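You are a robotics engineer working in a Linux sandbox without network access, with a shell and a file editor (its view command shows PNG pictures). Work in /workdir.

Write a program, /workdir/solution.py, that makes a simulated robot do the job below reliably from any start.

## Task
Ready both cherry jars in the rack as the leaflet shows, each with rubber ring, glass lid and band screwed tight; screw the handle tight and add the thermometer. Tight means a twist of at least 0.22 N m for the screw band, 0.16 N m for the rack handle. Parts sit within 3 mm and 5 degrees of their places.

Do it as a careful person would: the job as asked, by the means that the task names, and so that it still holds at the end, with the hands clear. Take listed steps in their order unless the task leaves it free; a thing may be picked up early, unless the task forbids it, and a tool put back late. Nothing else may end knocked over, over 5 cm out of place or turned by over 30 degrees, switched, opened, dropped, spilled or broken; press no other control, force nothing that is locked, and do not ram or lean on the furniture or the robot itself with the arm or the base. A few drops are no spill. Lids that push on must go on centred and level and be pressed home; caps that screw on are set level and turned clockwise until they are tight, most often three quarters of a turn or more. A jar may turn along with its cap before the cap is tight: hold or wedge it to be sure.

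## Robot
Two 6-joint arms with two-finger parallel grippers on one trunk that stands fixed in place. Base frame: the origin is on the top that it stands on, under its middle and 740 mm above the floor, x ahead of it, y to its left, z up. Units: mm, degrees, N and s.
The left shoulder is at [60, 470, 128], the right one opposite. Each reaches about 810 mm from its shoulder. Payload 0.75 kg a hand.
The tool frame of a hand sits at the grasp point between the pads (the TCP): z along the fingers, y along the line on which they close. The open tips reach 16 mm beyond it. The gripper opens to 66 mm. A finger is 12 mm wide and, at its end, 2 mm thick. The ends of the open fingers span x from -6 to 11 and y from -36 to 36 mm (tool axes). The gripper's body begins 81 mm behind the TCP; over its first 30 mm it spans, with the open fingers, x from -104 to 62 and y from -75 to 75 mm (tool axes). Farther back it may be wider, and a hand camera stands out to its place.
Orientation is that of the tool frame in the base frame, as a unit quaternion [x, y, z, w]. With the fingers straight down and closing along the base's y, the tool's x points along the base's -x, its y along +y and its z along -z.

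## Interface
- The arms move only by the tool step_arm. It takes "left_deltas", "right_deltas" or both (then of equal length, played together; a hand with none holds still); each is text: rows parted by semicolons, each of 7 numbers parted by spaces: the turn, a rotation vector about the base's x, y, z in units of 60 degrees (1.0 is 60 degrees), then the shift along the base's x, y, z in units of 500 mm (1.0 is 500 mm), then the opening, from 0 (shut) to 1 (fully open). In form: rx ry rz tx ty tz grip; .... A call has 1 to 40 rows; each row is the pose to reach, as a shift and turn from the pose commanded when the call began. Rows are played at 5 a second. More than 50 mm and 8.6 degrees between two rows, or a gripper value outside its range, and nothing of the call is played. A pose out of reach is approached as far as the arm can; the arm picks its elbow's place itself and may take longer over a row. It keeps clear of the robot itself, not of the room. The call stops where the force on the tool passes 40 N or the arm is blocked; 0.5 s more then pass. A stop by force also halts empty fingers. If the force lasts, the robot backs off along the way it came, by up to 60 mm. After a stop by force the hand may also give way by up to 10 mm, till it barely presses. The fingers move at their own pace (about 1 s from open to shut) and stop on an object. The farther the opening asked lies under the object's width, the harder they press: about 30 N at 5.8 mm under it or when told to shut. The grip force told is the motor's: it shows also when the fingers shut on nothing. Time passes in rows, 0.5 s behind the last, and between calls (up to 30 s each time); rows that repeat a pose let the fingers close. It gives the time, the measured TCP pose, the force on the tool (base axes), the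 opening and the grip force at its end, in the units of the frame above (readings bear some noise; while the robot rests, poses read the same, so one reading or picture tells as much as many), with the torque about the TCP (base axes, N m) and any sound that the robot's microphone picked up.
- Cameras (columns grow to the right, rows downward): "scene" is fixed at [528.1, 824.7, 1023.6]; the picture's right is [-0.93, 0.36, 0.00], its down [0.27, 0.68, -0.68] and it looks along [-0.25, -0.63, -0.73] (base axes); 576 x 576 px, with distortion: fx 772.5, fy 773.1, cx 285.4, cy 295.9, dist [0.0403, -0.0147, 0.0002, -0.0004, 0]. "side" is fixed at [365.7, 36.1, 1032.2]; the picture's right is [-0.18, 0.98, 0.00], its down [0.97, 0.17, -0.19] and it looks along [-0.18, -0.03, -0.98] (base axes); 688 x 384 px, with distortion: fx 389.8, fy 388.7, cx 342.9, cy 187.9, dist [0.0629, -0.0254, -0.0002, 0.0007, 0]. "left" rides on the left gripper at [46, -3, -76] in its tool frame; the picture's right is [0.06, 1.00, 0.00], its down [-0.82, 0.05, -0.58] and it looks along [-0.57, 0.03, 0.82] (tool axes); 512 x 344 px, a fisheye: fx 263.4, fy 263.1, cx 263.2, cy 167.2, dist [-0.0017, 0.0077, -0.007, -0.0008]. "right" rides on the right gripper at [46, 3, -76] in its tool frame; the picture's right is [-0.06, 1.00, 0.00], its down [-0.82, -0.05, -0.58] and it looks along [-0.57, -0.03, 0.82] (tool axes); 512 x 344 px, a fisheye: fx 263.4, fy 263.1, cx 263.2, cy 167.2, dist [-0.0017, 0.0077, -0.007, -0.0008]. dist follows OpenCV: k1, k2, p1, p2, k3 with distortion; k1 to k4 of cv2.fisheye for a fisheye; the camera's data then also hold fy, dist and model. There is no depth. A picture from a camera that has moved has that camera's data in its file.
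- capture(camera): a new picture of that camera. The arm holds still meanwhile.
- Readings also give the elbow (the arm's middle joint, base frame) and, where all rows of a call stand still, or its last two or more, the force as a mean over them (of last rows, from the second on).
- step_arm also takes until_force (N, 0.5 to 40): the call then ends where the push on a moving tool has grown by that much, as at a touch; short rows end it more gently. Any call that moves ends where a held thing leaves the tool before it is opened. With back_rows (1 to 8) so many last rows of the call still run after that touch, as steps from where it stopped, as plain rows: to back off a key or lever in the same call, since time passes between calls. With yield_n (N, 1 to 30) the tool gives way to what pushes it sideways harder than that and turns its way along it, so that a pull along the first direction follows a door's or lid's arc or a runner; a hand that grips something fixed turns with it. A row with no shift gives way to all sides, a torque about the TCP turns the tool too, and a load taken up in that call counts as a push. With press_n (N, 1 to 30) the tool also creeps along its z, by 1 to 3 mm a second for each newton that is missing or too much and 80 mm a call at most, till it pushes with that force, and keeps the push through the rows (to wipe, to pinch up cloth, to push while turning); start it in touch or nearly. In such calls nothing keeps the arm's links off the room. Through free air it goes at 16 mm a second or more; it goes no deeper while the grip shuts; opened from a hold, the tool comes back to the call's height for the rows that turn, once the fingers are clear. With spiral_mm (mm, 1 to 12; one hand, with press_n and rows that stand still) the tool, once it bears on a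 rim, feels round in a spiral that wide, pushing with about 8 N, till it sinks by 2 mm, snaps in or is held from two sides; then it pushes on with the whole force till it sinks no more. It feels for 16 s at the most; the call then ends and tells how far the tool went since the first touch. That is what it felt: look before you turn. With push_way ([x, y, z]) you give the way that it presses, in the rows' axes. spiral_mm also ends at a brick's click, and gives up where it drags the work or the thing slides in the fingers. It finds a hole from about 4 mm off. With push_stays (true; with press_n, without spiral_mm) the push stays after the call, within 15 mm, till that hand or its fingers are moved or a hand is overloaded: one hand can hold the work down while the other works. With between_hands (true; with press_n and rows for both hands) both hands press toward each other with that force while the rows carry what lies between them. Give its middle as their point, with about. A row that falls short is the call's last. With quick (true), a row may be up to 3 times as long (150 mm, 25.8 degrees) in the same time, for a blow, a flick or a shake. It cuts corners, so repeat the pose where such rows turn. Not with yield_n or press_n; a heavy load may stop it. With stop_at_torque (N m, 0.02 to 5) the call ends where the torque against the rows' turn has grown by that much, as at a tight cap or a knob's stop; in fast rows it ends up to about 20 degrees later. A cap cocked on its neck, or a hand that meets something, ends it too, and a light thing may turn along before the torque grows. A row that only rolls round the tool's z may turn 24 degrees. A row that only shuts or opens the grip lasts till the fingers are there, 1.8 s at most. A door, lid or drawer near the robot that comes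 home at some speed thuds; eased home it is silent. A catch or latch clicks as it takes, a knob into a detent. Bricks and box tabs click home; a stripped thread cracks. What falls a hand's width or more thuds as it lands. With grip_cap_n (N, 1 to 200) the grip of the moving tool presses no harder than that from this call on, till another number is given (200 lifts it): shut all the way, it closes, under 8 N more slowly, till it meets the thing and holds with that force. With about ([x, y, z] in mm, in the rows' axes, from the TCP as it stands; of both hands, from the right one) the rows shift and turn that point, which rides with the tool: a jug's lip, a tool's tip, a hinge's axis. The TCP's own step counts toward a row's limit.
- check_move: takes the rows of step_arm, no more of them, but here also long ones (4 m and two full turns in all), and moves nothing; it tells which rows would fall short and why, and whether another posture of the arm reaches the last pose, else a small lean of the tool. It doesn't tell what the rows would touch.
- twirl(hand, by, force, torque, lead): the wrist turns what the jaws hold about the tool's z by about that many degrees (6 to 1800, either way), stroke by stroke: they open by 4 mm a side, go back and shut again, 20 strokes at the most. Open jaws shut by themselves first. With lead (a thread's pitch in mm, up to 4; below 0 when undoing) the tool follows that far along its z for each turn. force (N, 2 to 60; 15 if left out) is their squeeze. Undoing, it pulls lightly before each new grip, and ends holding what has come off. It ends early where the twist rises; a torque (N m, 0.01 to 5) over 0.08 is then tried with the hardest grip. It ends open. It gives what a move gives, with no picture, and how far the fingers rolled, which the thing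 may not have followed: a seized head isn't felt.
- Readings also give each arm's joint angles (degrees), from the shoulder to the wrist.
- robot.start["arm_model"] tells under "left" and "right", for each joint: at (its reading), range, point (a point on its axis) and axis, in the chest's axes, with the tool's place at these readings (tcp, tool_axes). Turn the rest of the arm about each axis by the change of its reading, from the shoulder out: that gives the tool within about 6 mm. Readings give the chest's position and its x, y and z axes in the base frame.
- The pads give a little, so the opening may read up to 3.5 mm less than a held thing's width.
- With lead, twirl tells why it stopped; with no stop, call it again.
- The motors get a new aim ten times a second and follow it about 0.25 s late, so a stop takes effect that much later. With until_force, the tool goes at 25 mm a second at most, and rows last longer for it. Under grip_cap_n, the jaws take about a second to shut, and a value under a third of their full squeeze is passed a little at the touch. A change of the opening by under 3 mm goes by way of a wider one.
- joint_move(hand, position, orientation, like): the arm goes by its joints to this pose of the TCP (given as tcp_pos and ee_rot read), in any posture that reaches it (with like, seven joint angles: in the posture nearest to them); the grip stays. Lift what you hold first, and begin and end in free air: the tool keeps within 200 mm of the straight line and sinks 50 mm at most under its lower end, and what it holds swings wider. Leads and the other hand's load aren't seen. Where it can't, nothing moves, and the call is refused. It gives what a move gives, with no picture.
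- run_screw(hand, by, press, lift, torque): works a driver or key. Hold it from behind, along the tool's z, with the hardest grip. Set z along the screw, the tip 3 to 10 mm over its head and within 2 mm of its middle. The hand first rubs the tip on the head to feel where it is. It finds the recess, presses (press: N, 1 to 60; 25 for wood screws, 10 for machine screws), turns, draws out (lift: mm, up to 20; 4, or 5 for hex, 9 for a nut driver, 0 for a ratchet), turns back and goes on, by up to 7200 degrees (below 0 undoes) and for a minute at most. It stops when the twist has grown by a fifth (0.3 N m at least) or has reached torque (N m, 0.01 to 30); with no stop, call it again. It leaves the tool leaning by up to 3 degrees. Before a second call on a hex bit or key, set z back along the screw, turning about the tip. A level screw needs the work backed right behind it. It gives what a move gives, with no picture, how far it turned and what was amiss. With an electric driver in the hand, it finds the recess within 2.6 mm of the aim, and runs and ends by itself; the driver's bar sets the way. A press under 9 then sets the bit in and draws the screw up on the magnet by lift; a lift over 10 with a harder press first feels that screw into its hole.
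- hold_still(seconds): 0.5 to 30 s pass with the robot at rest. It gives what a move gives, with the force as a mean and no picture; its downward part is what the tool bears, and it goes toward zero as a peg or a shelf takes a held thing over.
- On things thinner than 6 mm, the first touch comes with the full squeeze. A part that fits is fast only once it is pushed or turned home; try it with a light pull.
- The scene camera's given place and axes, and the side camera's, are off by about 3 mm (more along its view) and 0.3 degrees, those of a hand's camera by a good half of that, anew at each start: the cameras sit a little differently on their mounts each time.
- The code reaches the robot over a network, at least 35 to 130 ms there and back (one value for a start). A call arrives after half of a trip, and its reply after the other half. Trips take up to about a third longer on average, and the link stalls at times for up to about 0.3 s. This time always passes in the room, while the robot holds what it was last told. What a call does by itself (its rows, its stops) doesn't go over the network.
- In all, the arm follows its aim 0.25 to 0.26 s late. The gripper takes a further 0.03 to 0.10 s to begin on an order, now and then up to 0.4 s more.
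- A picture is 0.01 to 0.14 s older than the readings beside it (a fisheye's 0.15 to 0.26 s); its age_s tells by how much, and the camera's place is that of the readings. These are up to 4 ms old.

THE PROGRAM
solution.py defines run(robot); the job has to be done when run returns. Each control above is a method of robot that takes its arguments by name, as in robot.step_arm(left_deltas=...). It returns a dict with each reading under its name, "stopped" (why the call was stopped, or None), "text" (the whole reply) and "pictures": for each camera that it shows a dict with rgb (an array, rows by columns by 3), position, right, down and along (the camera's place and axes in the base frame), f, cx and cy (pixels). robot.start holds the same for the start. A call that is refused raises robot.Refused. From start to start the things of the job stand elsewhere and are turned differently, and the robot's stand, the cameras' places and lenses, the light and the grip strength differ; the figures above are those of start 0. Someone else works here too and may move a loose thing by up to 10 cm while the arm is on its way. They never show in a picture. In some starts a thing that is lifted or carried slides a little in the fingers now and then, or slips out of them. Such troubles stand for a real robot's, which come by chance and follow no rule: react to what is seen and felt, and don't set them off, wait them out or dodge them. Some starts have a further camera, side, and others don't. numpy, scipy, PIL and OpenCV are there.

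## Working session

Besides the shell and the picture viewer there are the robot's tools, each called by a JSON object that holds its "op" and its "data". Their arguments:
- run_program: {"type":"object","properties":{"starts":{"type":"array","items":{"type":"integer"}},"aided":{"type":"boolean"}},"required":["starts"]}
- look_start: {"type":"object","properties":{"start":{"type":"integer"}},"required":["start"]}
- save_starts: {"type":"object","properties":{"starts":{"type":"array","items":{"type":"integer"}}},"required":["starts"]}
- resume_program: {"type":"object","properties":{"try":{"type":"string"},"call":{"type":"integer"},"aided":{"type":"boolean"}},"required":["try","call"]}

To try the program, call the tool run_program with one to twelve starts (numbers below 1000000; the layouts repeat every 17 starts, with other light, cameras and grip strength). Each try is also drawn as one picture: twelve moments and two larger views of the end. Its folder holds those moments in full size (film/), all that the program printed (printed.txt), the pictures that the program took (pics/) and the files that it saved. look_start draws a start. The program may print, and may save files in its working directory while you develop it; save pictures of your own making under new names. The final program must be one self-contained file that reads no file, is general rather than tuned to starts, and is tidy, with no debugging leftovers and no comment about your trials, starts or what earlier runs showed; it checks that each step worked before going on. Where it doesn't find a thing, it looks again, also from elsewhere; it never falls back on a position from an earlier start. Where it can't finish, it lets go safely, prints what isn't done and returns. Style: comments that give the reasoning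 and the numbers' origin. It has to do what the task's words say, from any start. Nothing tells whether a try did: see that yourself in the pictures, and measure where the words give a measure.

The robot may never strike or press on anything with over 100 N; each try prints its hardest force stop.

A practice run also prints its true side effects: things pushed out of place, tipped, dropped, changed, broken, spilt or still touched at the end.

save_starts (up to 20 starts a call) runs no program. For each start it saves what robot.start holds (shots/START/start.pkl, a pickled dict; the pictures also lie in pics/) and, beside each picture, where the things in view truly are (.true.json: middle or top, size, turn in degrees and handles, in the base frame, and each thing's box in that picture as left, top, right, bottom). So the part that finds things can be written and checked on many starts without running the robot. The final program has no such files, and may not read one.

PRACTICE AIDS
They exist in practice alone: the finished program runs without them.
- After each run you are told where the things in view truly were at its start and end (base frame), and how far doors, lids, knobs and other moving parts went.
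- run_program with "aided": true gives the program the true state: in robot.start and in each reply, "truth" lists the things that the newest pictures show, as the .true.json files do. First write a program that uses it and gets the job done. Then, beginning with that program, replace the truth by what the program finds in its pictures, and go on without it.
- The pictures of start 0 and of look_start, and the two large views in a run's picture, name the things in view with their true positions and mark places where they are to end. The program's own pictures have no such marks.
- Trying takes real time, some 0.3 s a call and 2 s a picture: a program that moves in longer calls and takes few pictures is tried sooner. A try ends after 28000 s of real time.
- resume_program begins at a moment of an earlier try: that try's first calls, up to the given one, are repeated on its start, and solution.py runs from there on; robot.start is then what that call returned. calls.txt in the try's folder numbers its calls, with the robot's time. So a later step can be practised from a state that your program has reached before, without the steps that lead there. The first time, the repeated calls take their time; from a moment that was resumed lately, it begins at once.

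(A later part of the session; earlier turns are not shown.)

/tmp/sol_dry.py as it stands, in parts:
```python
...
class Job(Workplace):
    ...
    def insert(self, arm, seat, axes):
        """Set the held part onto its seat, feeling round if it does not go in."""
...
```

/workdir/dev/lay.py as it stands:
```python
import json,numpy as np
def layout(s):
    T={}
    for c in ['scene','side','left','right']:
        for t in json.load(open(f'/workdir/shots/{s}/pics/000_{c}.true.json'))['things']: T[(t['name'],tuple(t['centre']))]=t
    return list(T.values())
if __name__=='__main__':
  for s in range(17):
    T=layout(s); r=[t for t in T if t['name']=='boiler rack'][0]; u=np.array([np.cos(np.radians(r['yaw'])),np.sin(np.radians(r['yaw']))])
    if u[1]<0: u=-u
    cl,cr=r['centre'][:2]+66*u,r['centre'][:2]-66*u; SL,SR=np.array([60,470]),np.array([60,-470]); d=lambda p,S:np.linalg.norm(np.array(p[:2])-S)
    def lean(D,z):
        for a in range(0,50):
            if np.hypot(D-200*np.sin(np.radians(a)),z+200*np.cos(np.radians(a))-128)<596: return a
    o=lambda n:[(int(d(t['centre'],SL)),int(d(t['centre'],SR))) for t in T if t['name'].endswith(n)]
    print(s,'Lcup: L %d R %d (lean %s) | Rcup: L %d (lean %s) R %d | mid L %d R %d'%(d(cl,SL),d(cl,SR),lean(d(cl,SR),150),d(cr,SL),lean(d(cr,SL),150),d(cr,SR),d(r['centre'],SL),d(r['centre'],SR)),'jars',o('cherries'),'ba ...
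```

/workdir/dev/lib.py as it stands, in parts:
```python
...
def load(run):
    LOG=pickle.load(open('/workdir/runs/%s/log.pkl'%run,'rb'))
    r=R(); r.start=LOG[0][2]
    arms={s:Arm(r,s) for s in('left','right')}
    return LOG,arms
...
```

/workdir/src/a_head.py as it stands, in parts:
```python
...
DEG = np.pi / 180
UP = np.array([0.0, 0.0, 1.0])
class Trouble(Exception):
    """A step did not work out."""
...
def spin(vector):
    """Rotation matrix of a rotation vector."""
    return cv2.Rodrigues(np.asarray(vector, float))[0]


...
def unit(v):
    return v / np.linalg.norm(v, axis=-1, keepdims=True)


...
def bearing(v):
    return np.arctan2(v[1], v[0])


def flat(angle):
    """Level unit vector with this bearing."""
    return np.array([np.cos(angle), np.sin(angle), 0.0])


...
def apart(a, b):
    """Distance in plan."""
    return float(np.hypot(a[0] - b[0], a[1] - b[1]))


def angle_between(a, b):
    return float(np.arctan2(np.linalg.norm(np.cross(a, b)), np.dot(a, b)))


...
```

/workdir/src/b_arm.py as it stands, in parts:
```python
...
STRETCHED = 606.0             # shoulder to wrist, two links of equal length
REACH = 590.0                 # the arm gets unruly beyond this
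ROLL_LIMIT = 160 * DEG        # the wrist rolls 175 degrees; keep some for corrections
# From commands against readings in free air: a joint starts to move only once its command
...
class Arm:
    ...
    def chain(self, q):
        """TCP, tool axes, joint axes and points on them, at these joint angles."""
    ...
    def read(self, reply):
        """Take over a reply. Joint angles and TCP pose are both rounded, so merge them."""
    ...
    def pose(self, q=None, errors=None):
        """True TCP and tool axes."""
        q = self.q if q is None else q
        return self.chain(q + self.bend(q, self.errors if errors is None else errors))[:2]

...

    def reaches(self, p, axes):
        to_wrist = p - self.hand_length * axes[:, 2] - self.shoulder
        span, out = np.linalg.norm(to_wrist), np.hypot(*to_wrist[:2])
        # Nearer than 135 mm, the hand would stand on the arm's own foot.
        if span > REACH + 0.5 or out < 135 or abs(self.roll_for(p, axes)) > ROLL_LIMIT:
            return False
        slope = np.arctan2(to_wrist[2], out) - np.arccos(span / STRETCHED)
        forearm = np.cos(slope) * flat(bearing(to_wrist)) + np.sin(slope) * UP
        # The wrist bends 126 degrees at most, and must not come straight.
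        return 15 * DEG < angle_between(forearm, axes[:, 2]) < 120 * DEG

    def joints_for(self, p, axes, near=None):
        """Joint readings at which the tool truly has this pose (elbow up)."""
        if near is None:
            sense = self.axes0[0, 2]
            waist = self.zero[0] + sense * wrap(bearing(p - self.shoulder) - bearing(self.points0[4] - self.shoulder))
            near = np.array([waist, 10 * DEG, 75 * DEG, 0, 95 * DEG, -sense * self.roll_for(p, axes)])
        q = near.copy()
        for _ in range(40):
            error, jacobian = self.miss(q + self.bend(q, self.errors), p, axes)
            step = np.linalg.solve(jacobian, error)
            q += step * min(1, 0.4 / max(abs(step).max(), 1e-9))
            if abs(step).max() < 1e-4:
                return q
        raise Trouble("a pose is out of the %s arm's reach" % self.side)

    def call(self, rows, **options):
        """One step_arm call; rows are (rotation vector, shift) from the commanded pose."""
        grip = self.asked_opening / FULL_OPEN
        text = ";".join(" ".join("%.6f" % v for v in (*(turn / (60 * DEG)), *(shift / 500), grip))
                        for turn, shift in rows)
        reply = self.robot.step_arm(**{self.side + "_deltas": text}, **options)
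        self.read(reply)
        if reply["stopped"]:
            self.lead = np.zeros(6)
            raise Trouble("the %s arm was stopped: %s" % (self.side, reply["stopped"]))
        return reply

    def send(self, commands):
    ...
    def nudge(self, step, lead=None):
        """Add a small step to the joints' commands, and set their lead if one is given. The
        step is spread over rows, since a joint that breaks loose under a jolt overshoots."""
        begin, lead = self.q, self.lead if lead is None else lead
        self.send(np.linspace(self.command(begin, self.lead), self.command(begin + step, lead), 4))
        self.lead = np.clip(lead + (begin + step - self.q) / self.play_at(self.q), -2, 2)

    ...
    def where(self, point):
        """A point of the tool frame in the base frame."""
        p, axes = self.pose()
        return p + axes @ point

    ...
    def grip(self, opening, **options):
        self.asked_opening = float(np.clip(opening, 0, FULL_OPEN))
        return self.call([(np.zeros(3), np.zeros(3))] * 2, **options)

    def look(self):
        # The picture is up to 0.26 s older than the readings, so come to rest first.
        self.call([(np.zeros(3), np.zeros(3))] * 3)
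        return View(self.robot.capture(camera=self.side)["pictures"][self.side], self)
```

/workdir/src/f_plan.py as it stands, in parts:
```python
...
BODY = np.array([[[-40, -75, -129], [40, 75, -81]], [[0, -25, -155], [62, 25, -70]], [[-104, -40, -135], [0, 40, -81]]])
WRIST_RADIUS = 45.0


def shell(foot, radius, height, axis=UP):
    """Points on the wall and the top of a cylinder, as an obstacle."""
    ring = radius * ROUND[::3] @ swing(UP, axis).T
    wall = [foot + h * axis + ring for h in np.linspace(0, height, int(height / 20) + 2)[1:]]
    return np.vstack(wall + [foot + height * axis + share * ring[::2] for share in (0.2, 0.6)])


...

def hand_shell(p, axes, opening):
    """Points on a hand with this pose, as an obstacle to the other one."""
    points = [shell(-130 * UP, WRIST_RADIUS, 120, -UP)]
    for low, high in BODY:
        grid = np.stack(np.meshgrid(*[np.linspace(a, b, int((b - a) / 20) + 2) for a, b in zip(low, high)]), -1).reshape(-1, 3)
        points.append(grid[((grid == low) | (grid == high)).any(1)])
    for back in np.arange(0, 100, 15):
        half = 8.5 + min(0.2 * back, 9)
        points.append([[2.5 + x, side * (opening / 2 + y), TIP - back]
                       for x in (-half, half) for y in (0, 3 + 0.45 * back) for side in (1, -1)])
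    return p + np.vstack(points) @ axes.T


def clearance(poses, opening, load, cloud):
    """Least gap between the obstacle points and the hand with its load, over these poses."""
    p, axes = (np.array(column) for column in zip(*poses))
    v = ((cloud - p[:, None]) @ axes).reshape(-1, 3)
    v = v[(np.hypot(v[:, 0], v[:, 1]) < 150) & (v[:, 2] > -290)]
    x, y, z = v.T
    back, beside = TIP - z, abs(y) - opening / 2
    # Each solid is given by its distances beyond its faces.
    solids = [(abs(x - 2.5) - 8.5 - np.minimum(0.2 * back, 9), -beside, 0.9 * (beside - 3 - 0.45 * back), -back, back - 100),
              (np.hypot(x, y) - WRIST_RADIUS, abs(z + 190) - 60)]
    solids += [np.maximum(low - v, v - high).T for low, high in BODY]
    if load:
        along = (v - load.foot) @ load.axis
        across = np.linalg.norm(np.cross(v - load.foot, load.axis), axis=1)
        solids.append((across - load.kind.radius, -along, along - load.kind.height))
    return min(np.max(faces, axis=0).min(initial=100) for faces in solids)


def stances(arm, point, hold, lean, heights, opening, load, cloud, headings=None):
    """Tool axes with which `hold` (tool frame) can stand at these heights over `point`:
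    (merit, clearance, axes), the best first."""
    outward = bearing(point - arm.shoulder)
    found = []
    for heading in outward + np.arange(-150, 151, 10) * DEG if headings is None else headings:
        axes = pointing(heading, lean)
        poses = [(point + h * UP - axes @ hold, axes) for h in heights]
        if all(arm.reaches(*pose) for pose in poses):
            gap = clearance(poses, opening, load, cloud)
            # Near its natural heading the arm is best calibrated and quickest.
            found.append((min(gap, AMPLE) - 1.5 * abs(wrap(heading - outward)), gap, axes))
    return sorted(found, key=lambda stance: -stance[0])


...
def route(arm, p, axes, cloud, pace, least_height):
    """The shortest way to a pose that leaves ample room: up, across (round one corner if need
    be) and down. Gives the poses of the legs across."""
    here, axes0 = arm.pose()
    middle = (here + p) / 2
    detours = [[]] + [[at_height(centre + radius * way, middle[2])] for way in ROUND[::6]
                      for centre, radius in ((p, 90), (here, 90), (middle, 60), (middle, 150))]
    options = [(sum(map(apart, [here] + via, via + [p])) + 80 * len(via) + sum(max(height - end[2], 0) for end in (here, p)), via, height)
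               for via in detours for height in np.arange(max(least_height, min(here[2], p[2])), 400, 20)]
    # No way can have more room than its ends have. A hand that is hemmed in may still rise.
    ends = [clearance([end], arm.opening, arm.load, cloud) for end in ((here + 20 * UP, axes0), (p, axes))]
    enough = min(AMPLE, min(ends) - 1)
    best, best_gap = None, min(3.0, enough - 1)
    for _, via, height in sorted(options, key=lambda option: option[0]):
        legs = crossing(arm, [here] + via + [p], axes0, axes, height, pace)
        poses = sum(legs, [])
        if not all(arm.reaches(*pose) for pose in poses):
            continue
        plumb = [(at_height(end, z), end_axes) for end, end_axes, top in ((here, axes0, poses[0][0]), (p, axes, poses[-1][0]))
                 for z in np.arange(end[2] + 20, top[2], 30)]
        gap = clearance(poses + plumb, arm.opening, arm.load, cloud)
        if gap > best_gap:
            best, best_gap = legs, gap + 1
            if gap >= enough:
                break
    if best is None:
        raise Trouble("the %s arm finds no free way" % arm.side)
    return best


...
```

```bash
cd /workdir && cp -r src src_old_1420 && python3 - <<'EOF'
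import re
s=open('src/b_arm.py').read()
old=s[s.index("    def reaches(self, p, axes):"):s.index("        q = near.copy()")]
new='''    def forearm(self, p, axes):
        """The wrist's place and the forearm's direction (elbow up) for this pose."""
        to_wrist = p - self.hand_length * axes[:, 2] - self.shoulder
        slope = np.arcsin(unit(to_wrist)[2]) - np.arccos(min(np.linalg.norm(to_wrist) / STRETCHED, 1))
        return self.shoulder + to_wrist, np.cos(slope) * flat(bearing(to_wrist)) + np.sin(slope) * UP

    def reaches(self, p, axes):
        wrist, forearm = self.forearm(p, axes)
        # Nearer than 135 mm, the hand would stand on the arm's own foot.
        if np.linalg.norm(wrist - self.shoulder) > REACH + 0.5 or apart(wrist, self.shoulder) < 135:
            return False
        hinge = np.cross(forearm, axes[:, 2])
        rolls = angle_between(hinge, flat(bearing(wrist - self.shoulder) + np.pi / 2)), angle_between(hinge, axes[:, 1])
        # The wrist bends 126 degrees at most, and must not come straight.
        return max(rolls) < ROLL_LIMIT and 18 * DEG < angle_between(forearm, axes[:, 2]) < 120 * DEG

    def joints_for(self, p, axes, near):
        """Joint readings, next to those `near`, at which the tool truly has this pose."""
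'''
s=s.replace(old,new)
s=s.replace("ROLL_LIMIT = 160 * DEG        # the wrist rolls 175 degrees; keep some for corrections","ROLL_LIMIT = 158 * DEG        # forearm and wrist roll 175 degrees; keep some for corrections")
s=s.replace('''    def look(self):
        # The picture is up to 0.26 s older than the readings, so come to rest first.
        self.call([(np.zeros(3), np.zeros(3))] * 3)
''','''    def rest(self, rows=1):
        self.call([(np.zeros(3), np.zeros(3))] * rows)

    def twist(self, readings=1):
        """Clockwise torque that the fingers put on what they hold. One reading is 0.03 N m off."""
        torques = [self.torque]
        for _ in range(readings - 1):
            self.rest()
            torques.append(self.torque)
        return -np.mean(torques, axis=0) @ self.chain(self.q)[1][:, 2]

    def wind(self, point, angle):
        """Turn the hand clockwise about the plumb line through a point of the tool. The step
        counts from where the hand is, so that no push builds up against what it holds."""
        (p, axes), centre, turn = self.pose(), self.where(point), spin(-angle * UP)
        self.nudge(self.joints_for(centre + turn @ (p - centre), turn @ axes, self.q) - self.q)

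    def look(self):
        # The picture is up to 0.26 s older than the readings, so come to rest first.
        self.rest(3)
''')
s=s.replace('''        return self.call([(np.zeros(3), np.zeros(3))] * 2, **options)''','''        self.call([(np.zeros(3), np.zeros(3))] * 2, **options)''')
s=s.replace('''            raise Trouble("the %s arm was stopped: %s" % (self.side, reply["stopped"]))
        return reply
''','''            raise Trouble("the %s arm was stopped: %s" % (self.side, reply["stopped"]))
''')
open('src/b_arm.py','w').write(s)

s=open('src/f_plan.py').read()
s=s.replace("WRIST_RADIUS = 45.0\n","WRIST_RADIUS = 45.0\nFOREARM_RADIUS = 32.0\n")
old=s[s.index("def hand_shell("):s.index("    for low, high in BODY:")]
new='''def arm_shell(arm, p, axes, opening):
    """Points on a hand and its forearm, as an obstacle to the other arm."""
    points = [shell(-130 * UP, WRIST_RADIUS, 120, -UP)]
'''
s=s.replace(old,new)
s=s.replace("    return p + np.vstack(points) @ axes.T\n","    wrist, forearm = arm.forearm(p, axes)\n    return np.vstack([p + np.vstack(points) @ axes.T, shell(wrist, FOREARM_RADIUS, STRETCHED / 2, -forearm)])\n")
s=s.replace('''def clearance(poses, opening, load, cloud):
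    """Least gap between the obstacle points and the hand with its load, over these poses."""
    p, axes = (np.array(column) for column in zip(*poses))
''','''def clearance(arm, poses, opening, load, cloud):
    """Least gap between the obstacle points and the forearm, hand and load, over these poses."""
    wrist, forearm = (np.array(column)[:, None] for column in zip(*(arm.forearm(*pose) for pose in poses)))
    behind = np.clip(((wrist - cloud) * forearm).sum(2, keepdims=True), 0, STRETCHED / 2)
    gap = np.linalg.norm(wrist - behind * forearm - cloud, axis=2).min() - FOREARM_RADIUS
    p, axes = (np.array(column) for column in zip(*poses))
''')
s=s.replace("    return min(np.max(faces, axis=0).min(initial=100) for faces in solids)","    return min(np.max(faces, axis=0).min(initial=gap) for faces in solids)")
s=s.replace("gap = clearance(poses, opening, load, cloud)","gap = clearance(arm, poses, opening, load, cloud)")
s=s.replace("clearance([end], arm.opening","clearance(arm, [end], arm.opening").replace("clearance(poses + plumb,","clearance(arm, poses + plumb,")
open('src/f_plan.py','w').write(s)
EOF
grep -n "def swing" -A4 src/a_head.py; python3 - <<'EOF'
import pickle,numpy as np
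st=pickle.load(open('/workdir/shots/0/start.pkl','rb'))
print(st['arm_model']['left'])
import sys; sys.path.insert(0,'/workdir/dev')
from lay import layout
print([t for t in layout(9) if t['name'] in('leaflet','boiler rack','ring board','handle holder')])
EOF
```

```text
80:def swing(a, b):
81-    """Smallest rotation that takes the unit vector a to b."""
82-    normal = np.cross(a, b)
83-    return spin(normal / max(np.linalg.norm(normal), 1e-9) * angle_between(a, b))
84-
{'at': [39.71, 4.02, 0.0, 80.18, -0.11, 96.47, 39.62], 'range': [[-175.0, 175.0], [-104.0, 70.0], [0.0, 0.0], [2.0, 178.0], [-175.0, 175.0], [-105.0, 126.0], [-175.0, 175.0]], 'point': [[60.0, 470.0, -48.0], [60.0, 470.0, 0.0], [60.0, 470.0, 0.0], [121.9, 418.6, 295.1], [275.0, 291.5, 315.3], [351.5, 227.9, 325.4], [350.7, 228.9, 220.7]], 'axis': [[0.0, 0.0, -1.0], [0.6389, 0.7693, 0.0], [0.0, 0.0, 0.0], [0.6389, 0.7693, 0.0], [-0.7654, 0.6356, -0.101], [0.6387, 0.7694, 0.002], [0.0078, -0.0091, 0.9999]], 'slides': [False, False, False, False, False, False, False], 'tcp': [350.0, 229.7, 125.7], 'tool_axes': [[-1.0, 0.0006, 0.007], [0.0007, 1.0, 0.0091], [-0.007, 0.0091, -0.9999]]}
[{'name': 'boiler rack', 'centre': [171.0, -10.0, 22.0], 'size': [216.0, 112.0, 44.0], 'yaw': -82.0, 'tilt': 0, 'foot_top_z': [0.0, 44.0], 'box': [310, -127, 527, 33]}, {'name': 'leaflet', 'centre': [478.0, 100.0, 133.0], 'size': [420.0, 193.0, 265.0], 'yaw': -86.0, 'tilt': 0, 'foot_top_z': [0.0, 265.0], 'box': [308, 69, 549, 349]}, {'name': 'handle holder', 'centre': [285.0, -220.0, 20.0], 'size': [140.0, 60.0, 40.0], 'yaw': -78.0, 'tilt': 0, 'foot_top_z': [0.0, 40.0], 'box': [155, -28, 304, 58]}, {'name': 'ring board', 'centre': [29.0, 208.0, 8.0], 'size': [150.0, 68.0, 16.0], 'yaw': -74.0, 'tilt': 0, 'foot_top_z': [0.0, 16.0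]}]
```

```bash
cd /workdir && grep -n "def \|^class " src/b_arm.py src/f_plan.py && diff <(cat src_old_1420/g_job.py) src/g_job.py && echo g_job unchanged
```

```text
src/b_arm.py:23:class Arm:
src/b_arm.py:26:    def __init__(self, robot, side):
src/b_arm.py:50:    def chain(self, q):
src/b_arm.py:61:    def miss(self, q, p, axes):
src/b_arm.py:67:    def read(self, reply):
src/b_arm.py:80:    def weights(self, q):
src/b_arm.py:90:    def bend(self, q, errors):
src/b_arm.py:96:    def play_at(self, q):
src/b_arm.py:99:    def command(self, q, lead):
src/b_arm.py:103:    def pose(self, q=None, errors=None):
src/b_arm.py:108:    def camera(self, q=None, errors=None):
src/b_arm.py:114:    def roll_for(self, p, axes):
src/b_arm.py:118:    def ceiling(self, p, axes):
src/b_arm.py:124:    def forearm(self, p, axes):
src/b_arm.py:130:    def reaches(self, p, axes):
src/b_arm.py:140:    def joints_for(self, p, axes, near):
src/b_arm.py:151:    def call(self, rows, **options):
src/b_arm.py:162:    def send(self, commands):
src/b_arm.py:175:    def play(self, path):
src/b_arm.py:191:    def nudge(self, step, lead=None):
src/b_arm.py:198:    def follow(self, poses):
src/b_arm.py:205:    def go(self, p, axes, pace=25.0):
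src/b_arm.py:212:    def rise(self, by, pace=12.0):
src/b_arm.py:216:    def where(self, point):
src/b_arm.py:221:    def descent(self, point):
src/b_arm.py:235:    def lower(self, point, goal, slack=0.0, step=3.0):
src/b_arm.py:258:    def grip(self, opening, **options):
src/b_arm.py:262:    def rest(self, rows=1):
src/b_arm.py:265:    def twist(self, readings=1):
src/b_arm.py:273:    def wind(self, point, angle):
src/b_arm.py:279:    def look(self):
src/f_plan.py:14:def shell(foot, radius, height, axis=UP):
src/f_plan.py:21:def stand(arms):
src/f_plan.py:31:def arm_shell(arm, p, axes, opening):
src/f_plan.py:45:def clearance(arm, poses, opening, load, cloud):
src/f_plan.py:66:def stances(arm, point, hold, lean, heights, opening, load, cloud, headings=None):
src/f_plan.py:81:def crossing(arm, corners, axes0, axes1, height, pace):
src/f_plan.py:100:def route(arm, p, axes, cloud, pace, least_height):
src/f_plan.py:130:def travel(arm, p, axes, cloud, least_height=0.0):
g_job unchanged
```

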